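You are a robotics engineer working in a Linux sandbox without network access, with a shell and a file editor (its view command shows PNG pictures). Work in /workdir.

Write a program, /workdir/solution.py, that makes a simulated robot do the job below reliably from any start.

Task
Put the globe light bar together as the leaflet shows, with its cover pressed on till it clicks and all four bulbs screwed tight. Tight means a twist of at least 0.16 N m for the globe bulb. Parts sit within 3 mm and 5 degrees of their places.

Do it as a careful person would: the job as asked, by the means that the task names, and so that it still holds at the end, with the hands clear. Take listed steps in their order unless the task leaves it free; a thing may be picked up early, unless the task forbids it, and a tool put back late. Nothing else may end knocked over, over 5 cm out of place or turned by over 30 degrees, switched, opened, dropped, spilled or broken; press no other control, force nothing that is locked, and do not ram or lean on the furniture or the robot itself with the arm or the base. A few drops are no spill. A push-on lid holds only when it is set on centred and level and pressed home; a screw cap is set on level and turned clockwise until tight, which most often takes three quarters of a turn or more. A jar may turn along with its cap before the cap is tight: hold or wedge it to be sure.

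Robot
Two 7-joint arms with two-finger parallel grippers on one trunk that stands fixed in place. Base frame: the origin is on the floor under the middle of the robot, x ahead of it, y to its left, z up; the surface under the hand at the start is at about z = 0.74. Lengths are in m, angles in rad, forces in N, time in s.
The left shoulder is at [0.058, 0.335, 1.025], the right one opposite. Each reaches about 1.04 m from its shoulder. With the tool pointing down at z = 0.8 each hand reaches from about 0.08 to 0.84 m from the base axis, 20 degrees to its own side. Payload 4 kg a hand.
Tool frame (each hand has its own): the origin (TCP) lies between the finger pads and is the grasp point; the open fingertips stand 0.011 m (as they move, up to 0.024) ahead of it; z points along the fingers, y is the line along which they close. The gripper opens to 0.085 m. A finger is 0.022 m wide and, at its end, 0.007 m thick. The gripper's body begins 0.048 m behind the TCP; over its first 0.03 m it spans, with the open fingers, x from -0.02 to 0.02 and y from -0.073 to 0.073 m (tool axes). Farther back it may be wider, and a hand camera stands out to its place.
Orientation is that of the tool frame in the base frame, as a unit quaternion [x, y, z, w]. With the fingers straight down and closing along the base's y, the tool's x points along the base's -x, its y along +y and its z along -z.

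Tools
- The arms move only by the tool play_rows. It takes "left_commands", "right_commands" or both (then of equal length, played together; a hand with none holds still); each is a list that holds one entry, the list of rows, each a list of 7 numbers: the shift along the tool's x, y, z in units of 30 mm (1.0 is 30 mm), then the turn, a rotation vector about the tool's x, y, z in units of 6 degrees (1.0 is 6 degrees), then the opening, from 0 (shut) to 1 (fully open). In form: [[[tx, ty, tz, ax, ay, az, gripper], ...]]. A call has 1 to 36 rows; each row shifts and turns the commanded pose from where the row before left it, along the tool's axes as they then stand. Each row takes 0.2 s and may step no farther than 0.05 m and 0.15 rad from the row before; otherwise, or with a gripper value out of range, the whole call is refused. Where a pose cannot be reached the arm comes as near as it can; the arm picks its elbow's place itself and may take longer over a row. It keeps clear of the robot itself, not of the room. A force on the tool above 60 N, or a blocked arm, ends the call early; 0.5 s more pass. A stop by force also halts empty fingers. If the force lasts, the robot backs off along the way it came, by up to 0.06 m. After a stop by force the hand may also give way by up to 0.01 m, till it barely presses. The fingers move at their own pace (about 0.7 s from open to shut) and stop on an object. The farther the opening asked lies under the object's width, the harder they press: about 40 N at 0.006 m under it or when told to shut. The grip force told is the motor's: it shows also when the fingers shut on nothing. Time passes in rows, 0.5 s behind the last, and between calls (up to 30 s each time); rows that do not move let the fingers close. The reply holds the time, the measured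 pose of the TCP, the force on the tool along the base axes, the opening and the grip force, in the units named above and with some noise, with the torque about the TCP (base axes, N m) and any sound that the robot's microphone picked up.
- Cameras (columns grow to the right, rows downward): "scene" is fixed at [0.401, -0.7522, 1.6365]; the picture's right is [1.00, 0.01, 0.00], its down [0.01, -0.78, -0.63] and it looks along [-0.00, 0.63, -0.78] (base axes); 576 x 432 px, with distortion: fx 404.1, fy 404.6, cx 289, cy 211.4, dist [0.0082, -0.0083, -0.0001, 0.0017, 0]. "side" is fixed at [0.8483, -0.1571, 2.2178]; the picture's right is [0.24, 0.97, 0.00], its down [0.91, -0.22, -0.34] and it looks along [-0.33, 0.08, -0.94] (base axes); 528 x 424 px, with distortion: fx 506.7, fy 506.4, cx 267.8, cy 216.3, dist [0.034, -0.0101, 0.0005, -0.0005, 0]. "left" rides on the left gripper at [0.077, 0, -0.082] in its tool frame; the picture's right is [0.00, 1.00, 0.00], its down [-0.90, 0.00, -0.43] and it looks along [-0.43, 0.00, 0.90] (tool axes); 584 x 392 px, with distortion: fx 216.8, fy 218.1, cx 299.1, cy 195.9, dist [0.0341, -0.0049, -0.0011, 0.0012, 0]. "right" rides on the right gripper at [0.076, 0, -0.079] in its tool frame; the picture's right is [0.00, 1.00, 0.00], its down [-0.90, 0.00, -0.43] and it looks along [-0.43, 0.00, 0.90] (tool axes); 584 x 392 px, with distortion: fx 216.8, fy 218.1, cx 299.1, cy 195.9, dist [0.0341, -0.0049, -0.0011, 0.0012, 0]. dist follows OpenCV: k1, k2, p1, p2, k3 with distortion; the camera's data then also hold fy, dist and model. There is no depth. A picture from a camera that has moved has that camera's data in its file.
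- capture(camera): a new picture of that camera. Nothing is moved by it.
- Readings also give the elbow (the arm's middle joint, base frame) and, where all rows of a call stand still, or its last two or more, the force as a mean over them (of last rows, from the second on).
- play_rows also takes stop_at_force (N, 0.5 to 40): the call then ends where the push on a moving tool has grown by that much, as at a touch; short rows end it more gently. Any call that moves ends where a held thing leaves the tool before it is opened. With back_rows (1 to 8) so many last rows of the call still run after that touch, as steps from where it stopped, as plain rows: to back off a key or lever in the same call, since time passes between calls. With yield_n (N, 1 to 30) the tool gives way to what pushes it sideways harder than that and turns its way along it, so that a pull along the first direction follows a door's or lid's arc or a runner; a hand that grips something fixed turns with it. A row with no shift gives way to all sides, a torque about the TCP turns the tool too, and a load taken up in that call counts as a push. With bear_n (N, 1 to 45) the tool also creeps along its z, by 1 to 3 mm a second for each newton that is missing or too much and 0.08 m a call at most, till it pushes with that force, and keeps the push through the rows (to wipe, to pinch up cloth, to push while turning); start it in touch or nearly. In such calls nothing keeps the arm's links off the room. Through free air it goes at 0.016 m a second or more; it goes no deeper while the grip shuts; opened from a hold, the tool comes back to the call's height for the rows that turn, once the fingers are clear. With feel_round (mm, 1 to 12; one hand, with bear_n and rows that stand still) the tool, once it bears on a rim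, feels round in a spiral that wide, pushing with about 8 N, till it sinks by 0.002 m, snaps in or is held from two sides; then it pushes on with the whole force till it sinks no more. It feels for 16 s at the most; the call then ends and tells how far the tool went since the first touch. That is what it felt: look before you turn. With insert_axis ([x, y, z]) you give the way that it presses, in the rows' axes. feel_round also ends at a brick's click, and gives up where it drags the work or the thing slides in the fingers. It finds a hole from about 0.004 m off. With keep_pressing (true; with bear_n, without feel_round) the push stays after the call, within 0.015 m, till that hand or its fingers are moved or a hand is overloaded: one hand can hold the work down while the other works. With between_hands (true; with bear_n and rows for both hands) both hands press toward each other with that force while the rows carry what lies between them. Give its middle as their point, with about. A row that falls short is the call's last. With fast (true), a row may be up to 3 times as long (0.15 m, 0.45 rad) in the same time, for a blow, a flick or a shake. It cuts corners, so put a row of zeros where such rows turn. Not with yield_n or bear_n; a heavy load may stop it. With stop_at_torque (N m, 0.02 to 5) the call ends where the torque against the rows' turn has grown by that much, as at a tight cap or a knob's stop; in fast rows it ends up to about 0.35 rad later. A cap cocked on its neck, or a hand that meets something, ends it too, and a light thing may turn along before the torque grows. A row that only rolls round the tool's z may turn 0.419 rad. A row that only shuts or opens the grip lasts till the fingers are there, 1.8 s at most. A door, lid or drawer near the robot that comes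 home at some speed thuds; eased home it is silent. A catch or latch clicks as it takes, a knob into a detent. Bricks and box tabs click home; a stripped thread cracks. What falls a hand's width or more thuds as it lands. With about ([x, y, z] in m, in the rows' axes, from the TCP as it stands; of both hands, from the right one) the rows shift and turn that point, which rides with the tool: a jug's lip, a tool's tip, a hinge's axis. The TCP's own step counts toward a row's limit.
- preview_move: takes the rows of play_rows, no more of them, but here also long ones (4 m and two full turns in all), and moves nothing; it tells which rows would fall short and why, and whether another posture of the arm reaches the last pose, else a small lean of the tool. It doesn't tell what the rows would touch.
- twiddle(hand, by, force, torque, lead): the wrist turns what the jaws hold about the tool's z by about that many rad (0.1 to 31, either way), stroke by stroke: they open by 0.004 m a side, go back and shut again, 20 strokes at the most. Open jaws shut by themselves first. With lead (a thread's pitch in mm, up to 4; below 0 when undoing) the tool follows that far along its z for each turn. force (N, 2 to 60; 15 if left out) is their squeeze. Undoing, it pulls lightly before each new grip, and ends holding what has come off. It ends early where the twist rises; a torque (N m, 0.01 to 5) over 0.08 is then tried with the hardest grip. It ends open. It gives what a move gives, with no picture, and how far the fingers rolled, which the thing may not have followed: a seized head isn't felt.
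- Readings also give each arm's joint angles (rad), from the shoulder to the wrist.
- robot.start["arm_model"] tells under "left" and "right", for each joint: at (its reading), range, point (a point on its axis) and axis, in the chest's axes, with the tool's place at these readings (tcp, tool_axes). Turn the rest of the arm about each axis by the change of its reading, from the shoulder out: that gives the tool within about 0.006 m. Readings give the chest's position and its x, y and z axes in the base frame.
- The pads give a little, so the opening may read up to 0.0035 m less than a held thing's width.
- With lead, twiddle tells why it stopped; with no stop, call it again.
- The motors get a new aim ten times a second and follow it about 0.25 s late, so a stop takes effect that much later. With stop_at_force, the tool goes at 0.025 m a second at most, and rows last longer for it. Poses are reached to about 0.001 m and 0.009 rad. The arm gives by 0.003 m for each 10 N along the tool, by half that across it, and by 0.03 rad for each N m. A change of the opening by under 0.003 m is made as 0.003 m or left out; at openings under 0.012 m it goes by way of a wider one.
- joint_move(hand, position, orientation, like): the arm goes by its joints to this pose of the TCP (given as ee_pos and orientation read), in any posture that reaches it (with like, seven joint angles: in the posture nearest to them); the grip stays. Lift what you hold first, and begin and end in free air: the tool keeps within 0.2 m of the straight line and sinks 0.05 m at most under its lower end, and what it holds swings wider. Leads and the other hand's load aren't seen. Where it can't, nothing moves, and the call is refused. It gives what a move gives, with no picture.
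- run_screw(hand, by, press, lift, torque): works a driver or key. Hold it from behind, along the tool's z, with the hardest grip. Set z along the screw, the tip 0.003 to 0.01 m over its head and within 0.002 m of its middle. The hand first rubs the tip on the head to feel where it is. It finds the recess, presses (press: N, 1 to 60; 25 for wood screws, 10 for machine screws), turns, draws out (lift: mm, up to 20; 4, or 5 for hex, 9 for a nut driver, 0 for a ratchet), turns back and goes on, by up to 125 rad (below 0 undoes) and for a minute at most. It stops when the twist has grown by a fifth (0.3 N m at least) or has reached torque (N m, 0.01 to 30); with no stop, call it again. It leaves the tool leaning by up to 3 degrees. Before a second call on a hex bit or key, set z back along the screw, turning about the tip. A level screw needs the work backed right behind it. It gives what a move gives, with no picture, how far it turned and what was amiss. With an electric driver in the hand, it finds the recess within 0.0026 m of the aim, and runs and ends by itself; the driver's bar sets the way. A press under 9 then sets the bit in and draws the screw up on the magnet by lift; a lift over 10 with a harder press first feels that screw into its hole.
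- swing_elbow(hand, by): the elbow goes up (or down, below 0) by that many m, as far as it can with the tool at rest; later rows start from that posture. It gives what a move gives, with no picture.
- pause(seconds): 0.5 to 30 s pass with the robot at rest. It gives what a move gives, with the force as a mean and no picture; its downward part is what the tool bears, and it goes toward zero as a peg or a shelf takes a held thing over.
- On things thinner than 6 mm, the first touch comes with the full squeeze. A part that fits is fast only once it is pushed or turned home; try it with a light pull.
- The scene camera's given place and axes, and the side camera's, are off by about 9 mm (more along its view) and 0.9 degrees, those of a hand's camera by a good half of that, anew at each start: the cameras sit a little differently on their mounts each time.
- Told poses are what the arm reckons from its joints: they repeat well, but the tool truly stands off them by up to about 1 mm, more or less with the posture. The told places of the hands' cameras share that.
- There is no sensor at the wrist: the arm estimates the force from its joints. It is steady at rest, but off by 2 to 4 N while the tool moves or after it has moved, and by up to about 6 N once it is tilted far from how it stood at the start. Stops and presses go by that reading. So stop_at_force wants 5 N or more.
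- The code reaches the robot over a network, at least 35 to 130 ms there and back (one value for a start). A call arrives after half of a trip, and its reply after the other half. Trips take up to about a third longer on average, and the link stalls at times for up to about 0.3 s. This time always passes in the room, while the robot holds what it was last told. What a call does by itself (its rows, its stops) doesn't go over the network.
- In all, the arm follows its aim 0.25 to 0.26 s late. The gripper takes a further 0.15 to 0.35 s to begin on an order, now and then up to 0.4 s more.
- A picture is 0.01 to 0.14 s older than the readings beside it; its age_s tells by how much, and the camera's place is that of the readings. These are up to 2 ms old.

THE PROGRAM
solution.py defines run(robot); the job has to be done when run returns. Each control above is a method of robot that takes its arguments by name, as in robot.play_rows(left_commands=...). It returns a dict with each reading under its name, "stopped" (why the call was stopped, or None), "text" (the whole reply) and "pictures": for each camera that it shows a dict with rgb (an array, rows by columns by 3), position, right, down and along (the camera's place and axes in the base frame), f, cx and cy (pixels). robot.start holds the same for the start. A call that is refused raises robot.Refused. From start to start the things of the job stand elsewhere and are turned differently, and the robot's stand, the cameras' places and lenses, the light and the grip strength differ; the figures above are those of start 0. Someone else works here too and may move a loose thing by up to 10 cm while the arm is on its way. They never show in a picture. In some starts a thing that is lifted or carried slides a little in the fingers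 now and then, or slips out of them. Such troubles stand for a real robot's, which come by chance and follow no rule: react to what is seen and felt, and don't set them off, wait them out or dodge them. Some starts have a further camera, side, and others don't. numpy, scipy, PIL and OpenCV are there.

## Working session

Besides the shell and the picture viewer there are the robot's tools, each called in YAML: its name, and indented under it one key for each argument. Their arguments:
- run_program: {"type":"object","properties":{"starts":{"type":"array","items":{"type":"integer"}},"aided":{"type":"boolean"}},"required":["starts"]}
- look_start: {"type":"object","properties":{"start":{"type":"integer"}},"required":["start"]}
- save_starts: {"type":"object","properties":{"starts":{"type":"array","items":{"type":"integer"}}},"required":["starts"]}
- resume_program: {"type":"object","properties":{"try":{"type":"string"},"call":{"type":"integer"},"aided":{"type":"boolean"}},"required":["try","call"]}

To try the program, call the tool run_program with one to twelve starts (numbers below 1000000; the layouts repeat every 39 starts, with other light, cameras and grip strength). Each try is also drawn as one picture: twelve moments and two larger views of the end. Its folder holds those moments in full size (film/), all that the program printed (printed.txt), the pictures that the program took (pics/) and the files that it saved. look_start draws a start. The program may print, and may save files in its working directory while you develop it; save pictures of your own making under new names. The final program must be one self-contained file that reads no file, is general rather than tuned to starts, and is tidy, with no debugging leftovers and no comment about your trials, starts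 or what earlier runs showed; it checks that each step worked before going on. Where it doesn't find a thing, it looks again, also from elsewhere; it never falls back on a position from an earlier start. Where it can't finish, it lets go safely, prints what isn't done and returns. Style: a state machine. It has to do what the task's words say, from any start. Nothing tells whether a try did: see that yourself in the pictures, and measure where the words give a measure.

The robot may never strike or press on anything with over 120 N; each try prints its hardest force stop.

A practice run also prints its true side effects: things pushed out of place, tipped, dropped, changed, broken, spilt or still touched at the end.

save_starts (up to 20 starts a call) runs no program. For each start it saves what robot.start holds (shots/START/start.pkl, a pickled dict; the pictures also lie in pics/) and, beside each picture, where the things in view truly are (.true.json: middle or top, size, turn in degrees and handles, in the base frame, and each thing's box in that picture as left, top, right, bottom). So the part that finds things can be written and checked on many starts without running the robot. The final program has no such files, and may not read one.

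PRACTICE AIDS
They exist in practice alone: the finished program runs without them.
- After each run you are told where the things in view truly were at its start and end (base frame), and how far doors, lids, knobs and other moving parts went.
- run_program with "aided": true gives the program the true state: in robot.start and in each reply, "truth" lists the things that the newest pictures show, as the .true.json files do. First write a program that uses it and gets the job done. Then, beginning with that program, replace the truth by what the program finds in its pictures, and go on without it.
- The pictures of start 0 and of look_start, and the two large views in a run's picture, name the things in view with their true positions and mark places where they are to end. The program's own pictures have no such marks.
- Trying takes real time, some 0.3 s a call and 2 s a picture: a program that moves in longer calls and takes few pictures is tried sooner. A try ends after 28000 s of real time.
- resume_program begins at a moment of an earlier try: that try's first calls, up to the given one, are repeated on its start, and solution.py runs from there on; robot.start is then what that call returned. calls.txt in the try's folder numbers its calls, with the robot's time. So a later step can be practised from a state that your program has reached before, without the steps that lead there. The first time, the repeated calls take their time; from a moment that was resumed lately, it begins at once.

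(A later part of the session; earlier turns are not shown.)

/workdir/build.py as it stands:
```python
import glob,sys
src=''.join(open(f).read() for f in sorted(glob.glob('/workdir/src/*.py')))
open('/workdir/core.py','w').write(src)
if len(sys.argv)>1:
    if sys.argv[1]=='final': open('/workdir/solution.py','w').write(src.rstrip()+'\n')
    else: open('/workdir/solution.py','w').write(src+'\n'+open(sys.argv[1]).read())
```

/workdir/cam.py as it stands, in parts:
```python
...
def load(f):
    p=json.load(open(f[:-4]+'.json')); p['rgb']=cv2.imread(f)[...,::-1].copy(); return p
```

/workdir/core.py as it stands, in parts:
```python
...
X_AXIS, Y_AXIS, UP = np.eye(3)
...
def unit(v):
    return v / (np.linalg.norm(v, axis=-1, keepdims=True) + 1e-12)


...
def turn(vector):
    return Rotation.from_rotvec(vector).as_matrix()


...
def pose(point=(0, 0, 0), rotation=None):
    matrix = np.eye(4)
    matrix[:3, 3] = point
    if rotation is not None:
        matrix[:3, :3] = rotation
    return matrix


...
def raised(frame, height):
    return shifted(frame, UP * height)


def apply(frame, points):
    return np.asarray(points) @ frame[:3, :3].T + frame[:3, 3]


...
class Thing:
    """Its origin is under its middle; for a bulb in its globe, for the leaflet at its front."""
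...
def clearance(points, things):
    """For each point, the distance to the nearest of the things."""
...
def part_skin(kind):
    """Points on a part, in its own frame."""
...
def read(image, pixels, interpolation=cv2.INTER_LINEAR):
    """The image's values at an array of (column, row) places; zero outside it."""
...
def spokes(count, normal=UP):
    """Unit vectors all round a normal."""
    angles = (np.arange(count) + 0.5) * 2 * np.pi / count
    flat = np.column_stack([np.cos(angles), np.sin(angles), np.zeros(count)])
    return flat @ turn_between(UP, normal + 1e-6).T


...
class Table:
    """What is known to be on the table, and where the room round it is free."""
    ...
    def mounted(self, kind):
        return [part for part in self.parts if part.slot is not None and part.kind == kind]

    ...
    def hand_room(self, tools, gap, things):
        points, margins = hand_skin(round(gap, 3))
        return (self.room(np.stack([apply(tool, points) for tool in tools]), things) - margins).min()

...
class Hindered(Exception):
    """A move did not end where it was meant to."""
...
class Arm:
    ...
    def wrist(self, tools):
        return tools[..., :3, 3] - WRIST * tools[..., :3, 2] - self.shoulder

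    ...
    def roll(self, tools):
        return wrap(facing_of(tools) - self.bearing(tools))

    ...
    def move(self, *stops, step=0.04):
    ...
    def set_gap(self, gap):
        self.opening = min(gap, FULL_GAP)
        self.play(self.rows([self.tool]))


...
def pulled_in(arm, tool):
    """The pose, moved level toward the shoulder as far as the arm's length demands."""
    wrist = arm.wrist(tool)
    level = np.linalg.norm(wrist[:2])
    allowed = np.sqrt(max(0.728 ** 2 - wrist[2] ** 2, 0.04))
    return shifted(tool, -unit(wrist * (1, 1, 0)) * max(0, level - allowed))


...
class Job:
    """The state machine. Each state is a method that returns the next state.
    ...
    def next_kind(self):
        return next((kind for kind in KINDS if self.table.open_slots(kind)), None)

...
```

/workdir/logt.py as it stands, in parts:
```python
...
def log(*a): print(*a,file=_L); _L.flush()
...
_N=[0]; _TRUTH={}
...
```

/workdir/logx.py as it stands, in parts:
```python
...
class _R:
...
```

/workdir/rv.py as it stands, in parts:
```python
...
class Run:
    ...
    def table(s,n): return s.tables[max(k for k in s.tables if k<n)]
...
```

run_program:
  starts: [22,23,24,25,26,27,28,29]
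  aided: true

```text
start 22: the program ran to its end; ended at 444 s after 270 calls; force stops 0; side effects: none; picture: runs/020_start22/film.png
truly, at the start (base frame, m): porcelain lampholder middle [0.62, 0.036, 0.762], turned 84.0 degrees; brass sleeve middle [0.437, 0.274, 0.753], turned -123.0 degrees; porcelain lampholder middle [0.769, 0.363, 0.762], turned 177.0 degrees; brass sleeve middle [0.655, 0.407, 0.753], turned 50.0 degrees; porcelain lampholder middle [0.433, -0.303, 0.762], turned -20.0 degrees; brass sleeve middle [0.566, -0.521, 0.753], turned -87.0 degrees; porcelain lampholder middle [0.816, -0.273, 0.762], turned -94.0 degrees; brass sleeve middle [0.363, -0.301, 0.753], turned -26.0 degrees; chrome cover middle [0.428, 0.014, 0.75], turned -93.0 degrees; globe bulb middle [0.532, 0.254, 0.76], turned -73.0 degrees; globe bulb middle [0.605, 0.07, 0.76], turned -36.0 degrees; globe bulb middle [0.604, -0.26, 0.76], turned 131.0 degrees; globe bulb middle [0.779, -0.397, 0.76], turned 96.0 degrees; light bar leaflet middle [0.815, 0.029, 0.873], turned -104.0 degrees
truly, at the end (base frame, m): porcelain lampholder middle [0.538, -0.097, 0.766], turned 89.0 degrees; brass sleeve middle [0.538, 0.093, 0.776], turned -138.0 degrees; porcelain lampholder middle [0.538, 0.092, 0.766], turned 180.0 degrees; brass sleeve middle [0.538, -0.002, 0.776], turned 6.0 degrees; porcelain lampholder middle [0.538, -0.192, 0.766], turned 0.0 degrees; brass sleeve middle [0.537, -0.098, 0.776], turned -44.0 degrees; porcelain lampholder middle [0.538, -0.003, 0.766], turned -91.0 degrees; brass sleeve middle [0.538, -0.192, 0.776], turned -10.0 degrees; chrome cover middle [0.538, -0.05, 0.753], turned -90.0 degrees; globe bulb middle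 [0.532, 0.254, 0.76], turned -73.0 degrees; globe bulb middle [0.601, 0.074, 0.76], turned -37.0 degrees; globe bulb middle [0.604, -0.26, 0.76], turned 131.0 degrees; globe bulb middle [0.779, -0.397, 0.76], turned 96.0 degrees
carry: injected drop
Not done: 4 bulb(s) not mounted
calls 270 real 612

start 23: the program ran to its end; ended at 428 s after 275 calls; force stops 0; side effects: none; picture: runs/020_start23/film.png
truly, at the start (base frame, m): porcelain lampholder middle [0.373, 0.369, 0.762], turned -72.0 degrees; brass sleeve middle [0.627, 0.217, 0.753], turned -153.0 degrees; porcelain lampholder middle [0.531, 0.342, 0.762], turned 179.0 degrees; brass sleeve middle [0.537, 0.405, 0.753], turned -138.0 degrees; porcelain lampholder middle [0.728, -0.344, 0.762], turned -167.0 degrees; brass sleeve middle [0.383, -0.186, 0.753], turned -125.0 degrees; porcelain lampholder middle [0.731, -0.212, 0.762], turned 77.0 degrees; brass sleeve middle [0.63, -0.139, 0.753], turned -91.0 degrees; chrome cover middle [0.379, 0.046, 0.75], turned -89.0 degrees; globe bulb middle [0.452, 0.282, 0.76], turned -5.0 degrees; globe bulb middle [0.434, 0.477, 0.76], turned -143.0 degrees; globe bulb middle [0.602, 0.011, 0.76], turned 61.0 degrees; globe bulb middle [0.489, -0.214, 0.76], turned 173.0 degrees
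truly, at the end (base frame, m): porcelain lampholder middle [0.538, 0.192, 0.766], turned -90.0 degrees; brass sleeve middle [0.539, 0.098, 0.776], turned -168.0 degrees; porcelain lampholder middle [0.539, 0.098, 0.766], turned 180.0 degrees; brass sleeve middle [0.538, 0.192, 0.776], turned -168.0 degrees; porcelain lampholder middle [0.538, 0.003, 0.766], turned -90.0 degrees; brass sleeve middle [0.538, -0.092, 0.776], turned -123.0 degrees; porcelain lampholder middle [0.538, -0.092, 0.766], turned 90.0 degrees; brass sleeve middle [0.539, 0.003, 0.776], turned -76.0 degrees; chrome cover middle [0.538, 0.05, 0.753], turned -90.0 degrees; globe bulb middle [0.452, 0.282, 0.76], turned -5.0 degrees; globe bulb middle [0.434, 0.477, 0.76], turned -143.0 degrees; globe bulb middle [0.587, 0.542, 0.76], turned -163.0 degrees; globe bulb middle [0.489, -0.214, 0.76], turned 173.0 degrees
carry: the holder is not in the fingers as it was
carry: injected drop
Not done: 4 bulb(s) not mounted
calls 275 real 599

start 24: the program ran to its end; ended at 482 s after 293 calls; force stops 0; side effects: none; picture: runs/020_start24/film.png
truly, at the start (base frame, m): porcelain lampholder middle [0.782, -0.023, 0.762], turned 106.0 degrees; brass sleeve middle [0.706, 0.008, 0.753], turned 33.0 degrees; porcelain lampholder middle [0.559, 0.414, 0.762], turned -142.0 degrees; brass sleeve middle [0.6, 0.327, 0.753], turned -4.0 degrees; porcelain lampholder middle [0.641, -0.304, 0.762], turned -115.0 degrees; brass sleeve middle [0.547, -0.269, 0.753], turned -38.0 degrees; porcelain lampholder middle [0.677, -0.476, 0.762], turned -77.0 degrees; brass sleeve middle [0.485, -0.439, 0.753], turned 101.0 degrees; chrome cover middle [0.519, -0.028, 0.75],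 turned -95.0 degrees; globe bulb middle [0.509, 0.242, 0.76], turned -94.0 degrees; globe bulb middle [0.703, 0.229, 0.767], turned -106.0 degrees; globe bulb middle [0.73, -0.2, 0.76], turned -167.0 degrees; globe bulb middle [0.688, -0.097, 0.766], turned -34.0 degrees
truly, at the end (base frame, m): porcelain lampholder middle [0.638, 0.048, 0.766], turned 89.0 degrees; brass sleeve middle [0.638, 0.048, 0.776], turned 32.0 degrees; porcelain lampholder middle [0.638, 0.143, 0.766], turned -180.0 degrees; brass sleeve middle [0.637, 0.143, 0.776], turned -18.0 degrees; porcelain lampholder middle [0.638, -0.047, 0.766], turned 0.0 degrees; brass sleeve middle [0.638, -0.046, 0.776], turned -23.0 degrees; porcelain lampholder middle [0.638, -0.143, 0.766], turned -89.0 degrees; brass sleeve middle [0.637, -0.143, 0.776], turned 131.0 degrees; chrome cover middle [0.638, 0.0, 0.753], turned -90.0 degrees; globe bulb middle [0.509, 0.242, 0.76], turned -94.0 degrees; globe bulb middle [0.703, 0.229, 0.767], turned -106.0 degrees; globe bulb middle [0.73, -0.222, 0.76], turned -111.0 degrees; globe bulb middle [0.77, -0.15, 0.76], turned 37.0 degrees
carry: injected drop
carry: injected drop
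Not done: 4 bulb(s) not mounted
calls 293 real 645

start 25: the program ran to its end; ended at 715 s after 405 calls; force stops 0; side effects: lb sleeve3 on the floor; picture: runs/020_start25/film.png
truly, at the start (base frame, m): porcelain lampholder middle [0.652, 0.032, 0.762], turned 0.0 degrees; brass sleeve middle [0.697, 0.136, 0.753], turned -139.0 degrees; porcelain lampholder middle [0.778, 0.453, 0.762], turned 164.0 degrees; brass sleeve middle [0.549, 0.455, 0.753], turned 44.0 degrees; porcelain lampholder middle [0.69, -0.053, 0.762], turned 126.0 degrees; brass sleeve middle [0.806, -0.38, 0.753], turned 34.0 degrees; porcelain lampholder middle [0.464, -0.358, 0.762], turned 76.0 degrees; brass sleeve middle [0.571, -0.504, 0.753], turned -11.0 degrees; chrome cover middle [0.461, -0.052, 0.75], turned -105.0 degrees; globe bulb middle [0.562, 0.369, 0.76], turned 33.0 degrees; globe bulb middle [0.405, 0.458, 0.76], turned 124.0 degrees; globe bulb middle [0.699, -0.495, 0.76], turned 15.0 degrees; globe bulb middle [0.687, -0.173, 0.76], turned -108.0 degrees
truly, at the end (base frame, m): porcelain lampholder middle [0.588, 0.142, 0.766], turned 0.0 degrees; brass sleeve middle [0.588, 0.047, 0.776], turned -153.0 degrees; porcelain lampholder middle [0.588, 0.047, 0.766], turned 90.0 degrees; brass sleeve middle [0.588, 0.142, 0.776], turned 15.0 degrees; porcelain lampholder middle [0.588, -0.047, 0.766], turned -180.0 degrees; brass sleeve middle [0.588, -0.142, 0.776], turned 50.0 degrees; porcelain lampholder middle [0.588, -0.142, 0.766], turned 90.0 degrees; brass sleeve middle [0.094, -0.706, 0.018], turned -168.0 degrees; chrome cover middle [0.588, 0.0, 0.753], turned -90.0 degrees; globe bulb middle [0.562, 0.369, 0.76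], turned 33.0 degrees; globe bulb middle [0.405, 0.458, 0.76], turned 124.0 degrees; globe bulb middle [0.699, -0.495, 0.76], turned 15.0 degrees; globe bulb middle [0.687, -0.173, 0.76], turned -108.0 degrees
carry: injected drop
carry: injected drop
carry: injected drop
Not done: 1 sleeve(s) not mounted; 4 bulb(s) not mounted
calls 405 real 869

start 26: the program ran to its end; ended at 475 s after 293 calls; force stops 0; side effects: none; picture: runs/020_start26/film.png
truly, at the start (base frame, m): porcelain lampholder middle [0.713, 0.113, 0.762], turned 173.0 degrees; brass sleeve middle [0.5, 0.353, 0.753], turned -10.0 degrees; porcelain lampholder middle [0.72, 0.168, 0.762], turned -3.0 degrees; brass sleeve middle [0.787, 0.052, 0.753], turned -80.0 degrees; porcelain lampholder middle [0.473, -0.321, 0.762], turned 118.0 degrees; brass sleeve middle [0.59, -0.329, 0.753], turned 60.0 degrees; porcelain lampholder middle [0.592, 0.073, 0.762], turned -71.0 degrees; brass sleeve middle [0.811, -0.36, 0.753], turned -115.0 degrees; chrome cover middle [0.509, -0.05, 0.75], turned -93.0 degrees; globe bulb middle [0.681, 0.048, 0.766], turned 44.0 degrees; globe bulb middle [0.691, 0.422, 0.762], turned 31.0 degrees; globe bulb middle [0.639, -0.328, 0.76], turned -159.0 degrees; globe bulb middle [0.685, -0.104, 0.766], turned 43.0 degrees
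truly, at the end (base frame, m): porcelain lampholder middle [0.638, -0.048, 0.766], turned -180.0 degrees; brass sleeve middle [0.639, 0.142, 0.776], turned -25.0 degrees; porcelain lampholder middle [0.639, 0.047, 0.766], turned 0.0 degrees; brass sleeve middle [0.639, 0.047, 0.776], turned -79.0 degrees; porcelain lampholder middle [0.638, -0.143, 0.766], turned 90.0 degrees; brass sleeve middle [0.639, -0.143, 0.776], turned 45.0 degrees; porcelain lampholder middle [0.639, 0.142, 0.766], turned 180.0 degrees; brass sleeve middle [0.638, -0.048, 0.776], turned -84.0 degrees; chrome cover middle [0.638, 0.0, 0.753], turned -90.0 degrees; globe bulb middle [0.507, 0.249, 0.76], turned -20.0 degrees; globe bulb middle [0.691, 0.422, 0.762], turned 31.0 degrees; globe bulb middle [0.643, -0.325, 0.76], turned -156.0 degrees; globe bulb middle [0.611, -0.451, 0.76], turned -60.0 degrees
carry: injected drop
carry: injected drop
Not done: 4 bulb(s) not mounted
calls 293 real 639

start 27: the program ran to its end; ended at 442 s after 278 calls; force stops 0; side effects: none; picture: runs/020_start27/film.png
truly, at the start (base frame, m): porcelain lampholder middle [0.574, 0.455, 0.762], turned -72.0 degrees; brass sleeve middle [0.535, 0.118, 0.753], turned 147.0 degrees; porcelain lampholder middle [0.608, 0.294, 0.762], turned -98.0 degrees; brass sleeve middle [0.499, 0.252, 0.753], turned -98.0 degrees; porcelain lampholder middle [0.737, -0.164, 0.762], turned 125.0 degrees; brass sleeve middle [0.774, -0.337, 0.753], turned 114.0 degrees; porcelain lampholder middle [0.718, -0.22, 0.762], turned 169.0 degrees; brass sleeve middle [0.827, -0.475, 0.753], turned -138.0 degrees; chrome cover middle [0.503, -0.204, 0.75], turned -84.0 degrees; globe bulb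 middle [0.879, 0.321, 0.76], turned 90.0 degrees; globe bulb middle [0.681, 0.119, 0.766], turned -37.0 degrees; globe bulb middle [0.727, -0.019, 0.76], turned -119.0 degrees; globe bulb middle [0.614, -0.251, 0.76], turned 78.0 degrees
truly, at the end (base frame, m): porcelain lampholder middle [0.638, 0.142, 0.766], turned 179.0 degrees; brass sleeve middle [0.638, 0.047, 0.776], turned 148.0 degrees; porcelain lampholder middle [0.638, 0.047, 0.766], turned -90.0 degrees; brass sleeve middle [0.638, 0.142, 0.776], turned -97.0 degrees; porcelain lampholder middle [0.638, -0.047, 0.766], turned 180.0 degrees; brass sleeve middle [0.637, -0.143, 0.776], turned 133.0 degrees; porcelain lampholder middle [0.638, -0.143, 0.766], turned -179.0 degrees; brass sleeve middle [0.639, -0.047, 0.776], turned -106.0 degrees; chrome cover middle [0.638, 0.0, 0.753], turned -90.0 degrees; globe bulb middle [0.879, 0.321, 0.76], turned 90.0 degrees; globe bulb middle [0.525, 0.35, 0.76], turned -35.0 degrees; globe bulb middle [0.727, -0.019, 0.76], turned -119.0 degrees; globe bulb middle [0.614, -0.251, 0.76], turned 78.0 degrees
carry: injected drop
carry: injected drop
Not done: 4 bulb(s) not mounted
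calls 278 real 639

start 28: the program ran to its end; ended at 437 s after 268 calls; force stops 0; side effects: none; picture: runs/020_start28/film.png
truly, at the start (base frame, m): porcelain lampholder middle [0.548, 0.389, 0.762], turned -165.0 degrees; brass sleeve middle [0.383, 0.307, 0.753], turned -17.0 degrees; porcelain lampholder middle [0.668, 0.229, 0.762], turned -71.0 degrees; brass sleeve middle [0.73, 0.354, 0.753], turned 159.0 degrees; porcelain lampholder middle [0.679, -0.235, 0.762], turned -90.0 degrees; brass sleeve middle [0.735, -0.387, 0.753], turned -23.0 degrees; porcelain lampholder middle [0.637, -0.085, 0.762], turned 71.0 degrees; brass sleeve middle [0.453, -0.201, 0.753], turned 47.0 degrees; chrome cover middle [0.413, 0.054, 0.75], turned -85.0 degrees; globe bulb middle [0.596, 0.133, 0.76], turned -130.0 degrees; globe bulb middle [0.552, 0.443, 0.76], turned -141.0 degrees; globe bulb middle [0.499, -0.301, 0.76], turned -131.0 degrees; globe bulb middle [0.36, -0.205, 0.76], turned 125.0 degrees
truly, at the end (base frame, m): porcelain lampholder middle [0.538, 0.192, 0.766], turned 179.0 degrees; brass sleeve middle [0.538, 0.191, 0.776], turned -32.0 degrees; porcelain lampholder middle [0.538, 0.097, 0.766], turned -90.0 degrees; brass sleeve middle [0.538, 0.096, 0.776], turned 130.0 degrees; porcelain lampholder middle [0.538, -0.093, 0.766], turned -90.0 degrees; brass sleeve middle [0.539, 0.002, 0.776], turned 6.0 degrees; porcelain lampholder middle [0.538, 0.002, 0.766], turned 89.0 degrees; brass sleeve middle [0.539, -0.093, 0.776], turned 62.0 degrees; chrome cover middle [0.538, 0.05, 0.753], turned -90.0 degrees; globe bulb middle [0.48, 0.358, 0.76], turned -63.0 degrees; globe bulb middle [0.558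, 0.45, 0.76], turned -132.0 degrees; globe bulb middle [0.499, -0.301, 0.76], turned -131.0 degrees; globe bulb middle [0.36, -0.205, 0.76], turned 125.0 degrees
carry: injected drop
carry: injected drop
Not done: 4 bulb(s) not mounted
calls 268 real 593

start 29: the program ran to its end; ended at 437 s after 268 calls; force stops 0; side effects: none; picture: runs/020_start29/film.png
truly, at the start (base frame, m): porcelain lampholder middle [0.722, 0.075, 0.762], turned -105.0 degrees; brass sleeve middle [0.854, 0.205, 0.753], turned 20.0 degrees; porcelain lampholder middle [0.66, 0.098, 0.762], turned -105.0 degrees; brass sleeve middle [0.706, 0.002, 0.753], turned -56.0 degrees; porcelain lampholder middle [0.75, -0.473, 0.762], turned -31.0 degrees; brass sleeve middle [0.663, -0.075, 0.753], turned 153.0 degrees; porcelain lampholder middle [0.679, -0.187, 0.762], turned 171.0 degrees; brass sleeve middle [0.42, -0.525, 0.753], turned -24.0 degrees; chrome cover middle [0.486, -0.156, 0.75], turned -89.0 degrees; globe bulb middle [0.427, 0.14, 0.76], turned -133.0 degrees; globe bulb middle [0.693, 0.393, 0.76], turned 0.0 degrees; globe bulb middle [0.631, -0.324, 0.76], turned 64.0 degrees; globe bulb middle [0.546, -0.474, 0.76], turned -110.0 degrees; light bar leaflet middle [0.892, -0.146, 0.873], turned -88.0 degrees
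truly, at the end (base frame, m): porcelain lampholder middle [0.588, -0.053, 0.766], turned -90.0 degrees; brass sleeve middle [0.587, 0.042, 0.776], turned 5.0 degrees; porcelain lampholder middle [0.588, 0.042, 0.766], turned -90.0 degrees; brass sleeve middle [0.589, -0.053, 0.776], turned -55.0 degrees; porcelain lampholder middle [0.588, -0.148, 0.766], turned 0.0 degrees; brass sleeve middle [0.588, -0.148, 0.776], turned 152.0 degrees; porcelain lampholder middle [0.588, -0.243, 0.766], turned 180.0 degrees; brass sleeve middle [0.588, -0.243, 0.776], turned 2.0 degrees; chrome cover middle [0.588, -0.1, 0.753], turned -90.0 degrees; globe bulb middle [0.427, 0.14, 0.76], turned -133.0 degrees; globe bulb middle [0.693, 0.393, 0.76], turned 0.0 degrees; globe bulb middle [0.631, -0.324, 0.76], turned 64.0 degrees; globe bulb middle [0.546, -0.474, 0.76], turned -110.0 degrees
carry: injected drop
carry: injected drop
Not done: 4 bulb(s) not mounted
calls 268 real 601
```

```bash
cd /workdir && python3 brief.py 020_start2{2,3,4,5,6,7,8,9} | cut -c1-900; grep -h "loose:" runs/020_start2*/log.txt | grep -c "~"; for s in 22 23 24 25 26 27 28 29; do echo $s $(grep "== reach" runs/020_start$s/log.txt | grep -E "(holder|sleeve).* t(8|9)[0-9]" | awk '{print $3,$7,$14}' | tr '\n' ';'); done
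```

```text
## 020_start22 carry: injected drop / Not done: 4 bulb(s) not mounted / calls 270 real 612
y-90.1 y-90.1 |#33 Rh3^ ERR(2.3,2.5,-0.5) ERR(1.2,2.4,-0.1) v |#52 Rh2^ ERR(2.3,2.1,-0.2) ERR(2.0,2.6,-0.1) v |#72 Rh1^ ERR(2.8,1.2,0.9) v |#92 Lh0 [inject#99] [recover#101] [look_round#102] |#108 Lh>^ |#125 Lh>^ ERR(-0.5,2.4,0.7) |#142 Lh0^v |#161 Lc0^v [press#179] SNAP20 |#186 Rs3^ ERR(2.6,1.1,0.3) ERR(2.7,1.7,0.8) v |#207 Rs2^ ERR(2.8,1.6,-0.0) v |#229 Ls0^v |#249 Ls1^v [finish#269]
## 020_start23 carry: the holder is not in the fingers as it was / carry: injected drop / Not done: 4 bulb(s) not mounted / calls 275 real 599
y-90.0 y-90.0 |#32 Lb>^ |#49 Lh0^vv |#74 Lh1^v |#96 Rh3^ [recover#104] STOP#105 [look_round#105] |#111 Rh3 [inject#118] [recover#120] [look_round#121] |#127 Rh3^v |#146 Rh2^v |#166 Rc0^v [press#184] SNAP20 |#191 Ls0^v |#211 Ls1^v |#233 Rs3^v |#254 Rs2^v [finish#274]
## 020_start24 carry: injected drop / carry: injected drop / Not done: 4 bulb(s) not mounted / calls 293 real 645
y-89.8 y-90.1 |#32 Rb> [look_round#36] |#42 Rh3 [inject#49] [recover#51] [look_round#52] |#58 Rh3^vvv |#88 Lh0^v |#108 Lh1 [inject#115] [recover#117] [look_round#118] |#124 Lh1^vv |#147 Rh>^ |#164 Rh2^v |#185 Rc0^ ERR(0.2,-2.3,-1.5) v [press#205] SNAP20 |#212 Ls0^v |#233 Ls1^v |#253 Rs3^v |#274 Rs2^v [finish#292]
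## 020_start25 carry: injected drop / carry: injected drop / carry: injected drop / Not done: 1 sleeve(s) not mounted; 4 bulb(s) not mounted / calls 405 real 869
y-90.0 y-90.0 |#31 Lh0 [inject#38] [recover#40] [look_round#41] |#47 Lh0^v |#69 Rh3^v |#88 Rh2 [inject#95] [recover#97] [look_round#98] |#104 Rh2^v |#125 Lh1^v |#146 Lc0^v [press#166] SNAP32 |#174 Rs3 [inject#181] [recover#183] THUD#184 [look_round#184] |#191 Ls0^v |#210 Ls1^v |#231 Rs3^v [search#250] [search#273] [search#277] [search#283] [search#308] [search#334] [search#357] [search#380] [search#404] [finish#404]
## 020_start26 carry: injected drop / carry: injected drop / Not done: 4 bulb(s) not mounted / calls 293 real 639
y-89.9 y-90.1 |#32 Rb>^ |#50 Lb>^ |#67 Lh0 [inject#74] [recover#76] [look_round#77] |#83 Lh0^v |#104 Rh3^ ERR(2.5,0.7,-0.4) v |#123 Rh2 [inject#130] [recover#132] [look_round#133] |#139 Rh2^ ERR(3.0,0.6,-0.2) ERR(3.4,-0.9,0.4) v |#160 Rh1^ ERR(2.8,0.6,-0.0) ERR(3.1,0.1,-0.3) vv |#182 Rc0^ ERR(2.6,0.0,-0.6) v [press#202] SNAP32 |#210 Ls0^v |#231 Rs3^ ERR(3.0,-0.4,-0.2) v |#251 Rs2^ ERR(2.7,-0.1,-1.1) v |#272 Rs1^ ERR(2.7,0.4,-0.8) ERR(3.0,-0.0,-0.3) S0.00 v [finish#292]
## 020_start27 carry: injected drop / carry: injected drop / Not done: 4 bulb(s) not mounted / calls 278 real 639
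y-90.0 y-89.9 |#31 Lb>^ |#48 Lh0 [inject#55] [recover#57] [look_round#58] |#64 Lh0^v |#83 Lh1^vv |#108 Rh3 [inject#115] [recover#117] [look_round#118] |#124 Rh3^vv |#150 Rh2^v |#171 Rc0^v [press#191] SNAP32 |#199 Ls0^v |#220 Ls1^v |#240 Rs3^v |#259 Rs2^ S0.00 v [finish#277]
## 020_start28 carry: injected drop / carry: injected drop / Not done: 4 bulb(s) not mounted / calls 268 real 593
y-90.0 y-90.0 |#32 Lh0 [inject#39] [recover#41] [look_round#42] |#48 Lh0^v |#67 Lh1^v |#87 Lh2 [inject#94] [recover#96] [look_round#97] |#103 Lh2^v |#123 Rh3^v |#143 Lb>^ |#160 Lc0^v [press#180] SNAP32 |#187 Ls0^v |#207 Rs3^v |#226 Rs2^v |#248 Ls1^v [finish#267]
## 020_start29 carry: injected drop / carry: injected drop / Not done: 4 bulb(s) not mounted / calls 268 real 601
y-90.0 y-89.8 |#33 Lh0 [inject#40] [recover#42] [look_round#43] |#49 Lh0^v |#70 Lh1^v |#90 Rh3 [inject#97] [recover#99] [look_round#100] |#106 Rh3^v |#127 Rh2^v |#148 Rc0^vvv [press#178] SNAP32 |#185 Rs3^v |#206 Rs2^v |#227 Rs1^v |#249 Ls0^v [finish#267]
34
22 #108 holder None;#125 holder None;
23
24 #147 holder None;
25
26
27
28
29
```

```bash
cd /workdir && grep -n -B7 -A3 "heard: *pop" runs/019_start21/log.txt | cut -c1-260; grep -n -A8 "== carry #10[0-9]" runs/020_start23/log.txt | cut -c1-300 | head -12; cat x_close.py | head -30; tail -3 runs/019_start21/calls.txt | cut -c1-200
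```

```text
633-   #375 capture right
634-      fit look_at_load bulb q0.45 n59 d -0.1 -0.2 -0.1 r [ 0.   0.  -0.1]
635-      fit look_at_load bulb q0.51 n59 d -1.3 -0.5 0.5 r [-0.  -0.6 -0. ]
636-      truth-est bulb -1.3 -0.6 -1.0 tilt 3 est 0 yaw -53.0 est -14.9
637-      fit seat_in socket q0.88 n64 d -0.4 0.9 -0.0 r [-0.  0. -0.]
638-   #376 r play3 t885 1.3s 590.2 -4.7 866.0 f-62 t35 F [-1.1, 0.8, 2.2] gap 49.6 J [-0.543, 1.328, -1.176]   
639-   #377 r play4 t887 1.3s 590.6 -4.8 849.7 f-62 t35 F [-2.0, -0.1, 1.2] gap 49.6 J [-0.545, 1.302, -1.161]   
640:   #378 r play8 t889 3.2s 591.3 -3.8 835.8 f-62 t35 F [-0.1, 2.0, 4.1] gap 49.6 J [-0.543, 1.281, -1.15] {'stop_at_force': 8.0} heard: pop STOP:stopped in row 8 (right hand): the force on the tool changed by as much as was asked; the commanded pose now l
641-   #379 r play1 t890 1.1s 589.9 -4.5 835.7 f-62 t35 F [0.9, 0.7, 2.5] gap 57.2 J [-0.543, 1.276, -1.147]   
642-   #380 r play5 t892 1.0s 590.3 -4.3 916.0 f-62 t35 F [-0.6, 2.4, 1.4] gap 57.2 J [-0.534, 1.419, -1.239]   
643-== check #380 real 831
167:== carry #103 real 248
168-   #104 r play4 t178 2.4s 728.9 -342.6 845.2 f117 t0 F [-1.8, 0.4, -0.9] gap 20.0 J [0.232, 1.328, 1.969]   
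169-== recover #104 real 251
170-   #105 r play3 t179 0.6s 729.6 -342.8 847.5 f117 t0 F [-1.6, -0.2, 0.2] gap 15.6 J [0.232, 1.332, 1.97]   STOP:stopped in row 1 (right hand): the held thing left the tool; the commanded pose is now the measured one
171-== look_round #105 real 251
172-   #106 r play3 t180 1.0s 729.3 -342.8 887.7 f117 t0 F [-1.1, 0.3, -1.8] gap 18.4 J [0.227, 1.429, 1.979]   
173-   #107 r play3 t182 1.9s 729.3 -342.4 940.2 f117 t0 F [-1.3, 0.3, -0.5] gap 85.2 J [0.223, 1.566, 1.995]   
174-   #108 capture right
175-      fit shows_seated holder q0.00 n0 d 0.0 0.0 0.0 r [-0.  0.  0.]

TH=[('bar', [[-0.0008123696955188628, 0.9999996700232271, 2.985799673949162e-06, 0.6371811998862641], [-0.9999996644411202, -0.0008123700065850926, 0.00010570061483811148, 4.913062626056238e-05], [0.00010570300553346448, -2.899930695745374e-06, 0.9999999944092326, 0.7399793460023524], [0.0, 0.0, 0.0, 1.0]], None), ('leaflet', [[-0.044019421123802326, 0.9990306754869568, 0.0, 0.8284583390708966], [-0.9990306754869568, -0.044019421123802326, 0.0, 0.009010579731697499], [0.0, 0.0, 0.9999999999999998, 0.74], [0.0, 0.0, 0.0, 1.0]], None), ('rack', [[-0.0008123696955188628, 0.9999996700232271, 2.985799673949162e-06, 0.7174451936391659], [-0.9999996644411202, -0.0008123700065850926, 0.00010570061483811148, 0.3249840319690978], [0.00010570300553346448, -2.899930695745374e-06, 0.9999999944092326, 0.7399447605310984], [0.0, 0.0, 0.0, 1.0]], None), ('rack', [[-0.0008123696955188628, 0.9999996700232271, 2.985799673949162e-06, 0.7169171533370786], [-0.9999996644411202, -0.0008123700065850926, 0.00010570061483811148, -0.3250157499176303], [0.00010570300553346448, -2.899930695745374e-06, 0.9999999944092326, 0.7400134674846951], [0.0, 0.0, 0.0, 1.0]], None), ('cover', [[-0.0008123696955188628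, 0.9999996700232271, 2.985799673949162e-06, 0.6371812058578634], [-0.9999996644411202, -0.0008123700065850926, 0.00010570061483811148, 4.9342027490238604e-05], [0.00010570300553346448, -2.899930695745374e-06, 0.9999999944092326, 0.7419793459911709], [0.0, 0.0, 0.0, 1.0]], 0), ('holder', [[0.000920840301367666, 0.9999995760263953, 4.1134620620893385e-07, 0.6366870533447088], [-0.9999995730198786, 0.0009208402667011899, 7.754523775121343e-05, -0.14412423325830373], [7.754482608992921e-05, -4.827528106727354e-07, 0.9999999969932836, 0.744005290787222], [0.0, 0.0, 0.0, 1.0]], 3), ('sleeve', [[0.000920840301367666, 0.9999995760263953, 4.1134620620893385e-07, 0.6365995813316567], [-0.9999995730198786, 0.0009208402667011899, 7.754523775121343e-05, -0.04912280046189799], [7.754482608992921e-05, -4.827528106727354e-07, 0.9999999969932836, 0.7629979239716159], [0.0, 0.0, 0.0, 1.0]], 2), ('holder', [[0.000920840301367666, 0.9999995760263953, 4.1134620620893385e-07, 0.6365120936874489], [-0.9999995730198786, 0.0009208402667011899, 7.754523775121343e-05, 0.0458756856154732], [7.754482608992921e-05, -4.827528106727354e-07, 0.9999999969932836, 0.743990557270265], [0.0, 0.0, 0.0, 1.0]], 1), ('sleeve', [[0.000920840301367666, 0.9999995760263953, 4.1134620620893385e-07, 0.6366870611602866], [-0.9999995730198786, 0.0009208402667011899, 7.754523775121343e-05, -0.14412275989878645], [7.754482608992921e-05, -4.827528106727354e-07, 0.9999999969932836, 0.7630052907300944], [0.0, 0.0, 0.0, 1.0]], 3), ('bulb', [[0.4966742489377524, -0.2688901717366055, 0.8252349762253042, 0.7974012149859316], [-0.2597385370246131, 0.8611794065153281, 0.4369278226185887, -0.3684194028904548], [-0.8281609643218116, -0.4313561235653969, 0.357884495104497, 0.765], [0.0, 0.0, 0.0, 1.0]], None), ('sleeve', [[-0.0008123696955188628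, 0.9999996700232271, 2.985799673949162e-06, 0.637297031241268], [-0.9999996644411202, -0.0008123700065850926, 0.00010570061483811148, 0.14255151392326146], [0.00010570300553346448, -2.899930695745374e-06, 0.9999999944092326, 0.7629642831954762], [0.0, 0.0, 0.0, 1.0]], 0), ('bulb', [[0.6826710626183609, -0.3103874934512924, -0.6615284001254532, 0.601726142673239], [-0.3316813253351534, 0.675047894935274, -0.6590127752687132, -0.38170828573309945], [0.6511126774126226, 0.6693055680722214, 0.3578859285583701, 0.765], [0.0, 0.0, 0.0, 1.0]], None), ('holder', [[0.000920840301367666, 0.9999995760263953, 4.1134620620893385e-07, 0.6365995735160788], [-0.9999995730198786, 0.0009208402667011899, 7.754523775121343e-05, -0.049124273821415265], [7.754482608992921e-05, -4.827528106727354e-07, 0.9999999969932836, 0.7439979240287434], [0.0, 0.0, 0.0, 1.0]], 2), ('bulb', [[0.9569585158216503, 0.16711080563505012, 0.2372854349437174, 0.7621578166413832], [0.15393228149195254, 0.40086408493830106, -0.9031128601239499, 0.17751420869457613], [-0.24603912638258765, 0.9007674306093572, 0.35788655219539894, 0.765], [0.0, 0.0, 0.0, 1.0]], None), ('bulb', [[0.7843477903216345, -0.30688292649313464, -0.5390931396749344, 0.849556980481554], [-0.2996339967891302, 0.5735174384434241, -0.7624284987915027, 0.4161456556411684], [0.543155605499695, 0.7595397403877575, 0.3578845777425409, 0.765], [0.0, 0.0, 0.0, 1.0]], None), ('holder', [[-0.0008123696955188628, 0.9999996700232271, 2.985799673949162e-06, 0.6372969745110743], [-0.9999996644411202, -0.0008123700065850926, 0.00010570061483811148, 0.14254950561157953], [0.00010570300553346448, -2.899930695745374e-06, 0.9999999944092326, 0.7439642833017008], [0.0, 0.0, 0.0, 1.0]], 0)]
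M={'left': [[0.9999331762809519, -0.0045060176239955065, 0.010646068657439134, -0.003196127883295433], [0.004589107706492149, 0.9999591016638554, -0.007793272103131476, 0.0017516660834919107], [-0.01061051662949926, 0.00784160728342569, 0.9999129592779901, -0.002319178039867863], [0.0, 0.0, 0.0, 1.0]], 'right': [[0.9999982107496079, -0.0014740025277649317, 0.0011856703297103823, 0.0009982622634720339], [0.0014767367784404913, 0.9999962449855702, -0.00230851970895634, 0.001211473009094284], [-0.0011822631136147886, 0.0023102665014195344, 0.9999966324556411, 0.0060735935769383916], [0.0, 0.0, 0.0, 1.0]]}
def run(robot):
    j=Job(robot); th=[Thing(k,np.array(f),slot=s) for k,f,s in TH]
    t=j.table=Table(th[0].frame,th[1].frame); t.parts=th[4:]
    t.low,t.high=np.array([-.7,-.22]),np.array([.7,.49]); t.to_clutter=np.ones(t.bare.shape)
    for a in j.arms: a.mount=np.array(M[a.side])
    j.use(j.arms[0]); a=j.arm
    s=Thing('sleeve',lying_frame('sleeve',(.745,-.148),np.radians(-146))); t.parts.append(s)
    for az in (-146,-100,-56,-10,34,80,124,170):
      for tilt in (0.45,0.0):
        az_=np.radians(az); out=np.array([np.cos(az_),np.sin(az_),0]); d=out*np.sin(tilt)-UP*np.cos(tilt)
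        tool=aimed(s.middle-0.05*d,d,az_+np.pi) if 0 else aimed(s.middle+UP*.045,-UP if not tilt else unit(-out*np.sin(tilt)-UP*np.cos(tilt)),az_)
        if a.strain(tool)==np.inf or t.hand_room([tool],FULL_GAP,t.things())<.008: print(az,tilt,'skip'); continue
        try: j.travel(tool)
        except Hindered as e: print(az,tilt,e); continue
        v=a.look(); c=v.project(s.middle).astype(int); print(az,tilt,c)
        im=np.clip(v.image,0,255).astype(np.uint8)[max(0,c[1]-55):c[1]+55,c[0]-55:c[0]+55,::-1]
        cv2.imwrite('c_%d_%d.png'%(az+200,tilt*100),im)
389 1006.3 s play_rows
390 1006.5 s capture
391 1012.7 s play_rows
```

```bash
cd /workdir && cat > mkres.py <<'E'
"""python3 mkres.py run call body.py -> resume program with the table as it was"""
import sys,pickle,numpy as np,subprocess
run,call,body=sys.argv[1],int(sys.argv[2]),open(sys.argv[3]).read()
L,T,_=pickle.load(open(f'runs/{run}/state.pkl','rb'))
k=max(c for c in T if c<=call); TH=[(a,np.array(f).tolist(),s) for a,f,s in T[k][1]]
M={v[0]:v[1].tolist() for c,v in sorted(L.items()) if v[1] is not None}
open('x_res.py','w').write(open('logx.py').read()+f'''
TH={TH}
M={M}
def run(robot):
    j=Job(_R(robot)); th=[Thing(k,np.array(f),slot=s) for k,f,s in TH]
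    t=j.table=Table(th[0].frame,th[1].frame); t.parts=th[4:]
    t.low,t.high=np.array([-.7,-.22]),np.array([.7,.49]); t.to_clutter=np.ones(t.bare.shape)
    for a in j.arms: a.mount=np.array(M[a.side]); a.bar=th[0].frame
'''+''.join('    '+l+'\n' for l in body.splitlines()))
subprocess.run(['python3','build.py','x_res.py'])
E
cat > b1.py <<'E'
for b in t.mounted('bulb'): b.tight=True
j.sounds+=['snap','pop']
j.locate=j.choose
j.run()
E
python3 mkres.py 019_start21 391 b1.py
```

```text
(no output)
```

resume_program:
  try: "019_start21"
  call: 391
  aided: true

```text
start 21: the program ran to its end; ended at 1029 s after 6 calls; force stops 0; side effects: none; picture: runs/021_start21/film.png
truly, at the start (base frame, m): porcelain lampholder middle [0.493, 0.281, 0.762], turned 49.0 degrees; brass sleeve middle [0.663, 0.067, 0.753], turned 177.0 degrees; porcelain lampholder middle [0.778, 0.267, 0.762], turned -135.0 degrees; brass sleeve middle [0.529, 0.413, 0.753], turned 133.0 degrees; porcelain lampholder middle [0.629, -0.133, 0.762], turned -176.0 degrees; brass sleeve middle [0.513, -0.379, 0.753], turned 58.0 degrees; porcelain lampholder middle [0.575, -0.291, 0.762], turned -96.0 degrees; brass sleeve middle [0.465, -0.497, 0.753], turned 151.0 degrees; chrome cover middle [0.422, -0.016, 0.75], turned -88.0 degrees; globe bulb middle [0.695, -0.043, 0.76], turned -48.0 degrees; globe bulb middle [0.424, 0.264, 0.76], turned -85.0 degrees; globe bulb middle [0.694, -0.106, 0.76], turned 104.0 degrees; globe bulb middle [0.627, -0.51, 0.76], turned -144.0 degrees
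truly, at the end (base frame, m): porcelain lampholder middle [0.588, 0.092, 0.766], turned 1.0 degrees; brass sleeve middle [0.588, -0.002, 0.776], turned 180.0 degrees; porcelain lampholder middle [0.588, -0.003, 0.766], turned -180.0 degrees; brass sleeve middle [0.588, 0.092, 0.776], turned 104.0 degrees; porcelain lampholder middle [0.588, -0.098, 0.766], turned 180.0 degrees; brass sleeve middle [0.588, -0.193, 0.776], turned 73.0 degrees; porcelain lampholder middle [0.588, -0.193, 0.766], turned -91.0 degrees; brass sleeve middle [0.588, -0.098, 0.776], turned 149.0 degrees; chrome cover middle [0.588, -0.05, 0.753], turned -90.0 degrees; globe bulb middle [0.588, -0.003, 0.807], turned -52.0 degrees; globe bulb middle [0.588, 0.092, 0.807], turned -144.0 degrees; globe bulb middle [0.588, -0.098, 0.807], turned -124.0 degrees; globe bulb middle [0.588, -0.193, 0.807], turned -133.0 degrees
Done.
```

```bash
cd /workdir && cut -c1-260 runs/021_start21/log.txt
```

```text
== choose #0 real 900
   loose: 
== press #0 real 900
   #1 r play18 t1017 3.3s 587.0 -48.3 844.4 f90 t0 F [-0.2, -0.2, 0.8] gap 0.0 J [0.106, 1.093, 1.018]   
   #2 r play2 t1018 1.1s 587.1 -49.0 817.0 f90 t0 F [0.9, -1.4, 1.5] gap 0.0 J [0.112, 1.031, 1.014]   
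   #3 r play13 t1021 4.1s 587.1 -49.1 787.9 f90 t0 F [0.3, -1.5, 2.2] gap 0.0 J [0.119, 0.972, 1.009] {'stop_at_force': 8.0}  STOP:stopped in row 13 (right hand): the force on the tool changed by as much as was asked; the commanded pose now 
   #4 r play6 t1023 5.9s 587.4 -49.3 786.7 f90 t0 F [-6.3, -3.7, 19.5] gap 0.0 J [0.12, 0.969, 1.009] {'bear_n': 20} heard: snap 
   #5 r play3 t1024 2.1s 587.4 -49.9 830.8 f90 t0 F [-0.8, -0.6, 2.7] gap 0.0 J [0.117, 1.059, 1.012]   
== choose #5 real 917
   loose: 
== finish #5 real 917
   #6 r play19 t1029 3.4s 359.5 -379.0 1040.8 f114 t0 F [1.3, 0.7, 1.9] gap 0.0 J [-0.002, 1.264, 2.166]   
```

```bash
cd /workdir && cp logx.py logt.py && cat >> logt.py <<'E'

_carry=Job.carry; _CNT={}
def carry(self):
    p=self.plan; k=p.part.kind; a=self.arm
    if k in('holder','sleeve') and not p.part.toppled and p.slot is not None and _CNT.get(k,0)<(1 if k=='holder' else 2) and _CNT.get('n',-99)<_N[0]-30:
        things=self.table.things(p.part); best=None
        for h in (.022,.03,.04,.05):
            for ax in np.random.default_rng(_N[0]).permutation(spokes(24)):
                f=raised(pose(p.part.point,turn(ax*1.15)@p.part.frame[:3,:3]),h); t=f@p.grasp
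                w=a.wrist(t)
                if .3<np.linalg.norm(w+UP*.06)<.72 and abs(a.roll(t))<2.7 and -t[2,2]>.2 and self.table.hand_room([t],a.gap+.012,things)>.004 and t[:3,2]@unit(w*(1,1,0))>0 and clearance(apply(f,part_skin(k)),things).min()>.01: best=t; break
            if best is not None: break
        if best is not None:
            _CNT[k]=_CNT.get(k,0)+1; _CNT['n']=_N[0]
            log('== inject #%d'%_N[0],h)
            a.move(pulled_in(a,raised(a.tool,.1)),raised(best,.08),best,step=.02); a.set_gap(a.gap+.012); raise Hindered('injected drop')
    return _carry(self)
carry.__name__='carry'; Job.carry=carry
_choose=Job.choose
def choose(self):
    return self.finish if self.next_kind()=='bulb' else _choose(self)
choose.__name__='choose'; Job.choose=choose
E
python3 build.py logt.py && python3 -c "import solution"
```

```text
(no output)
```

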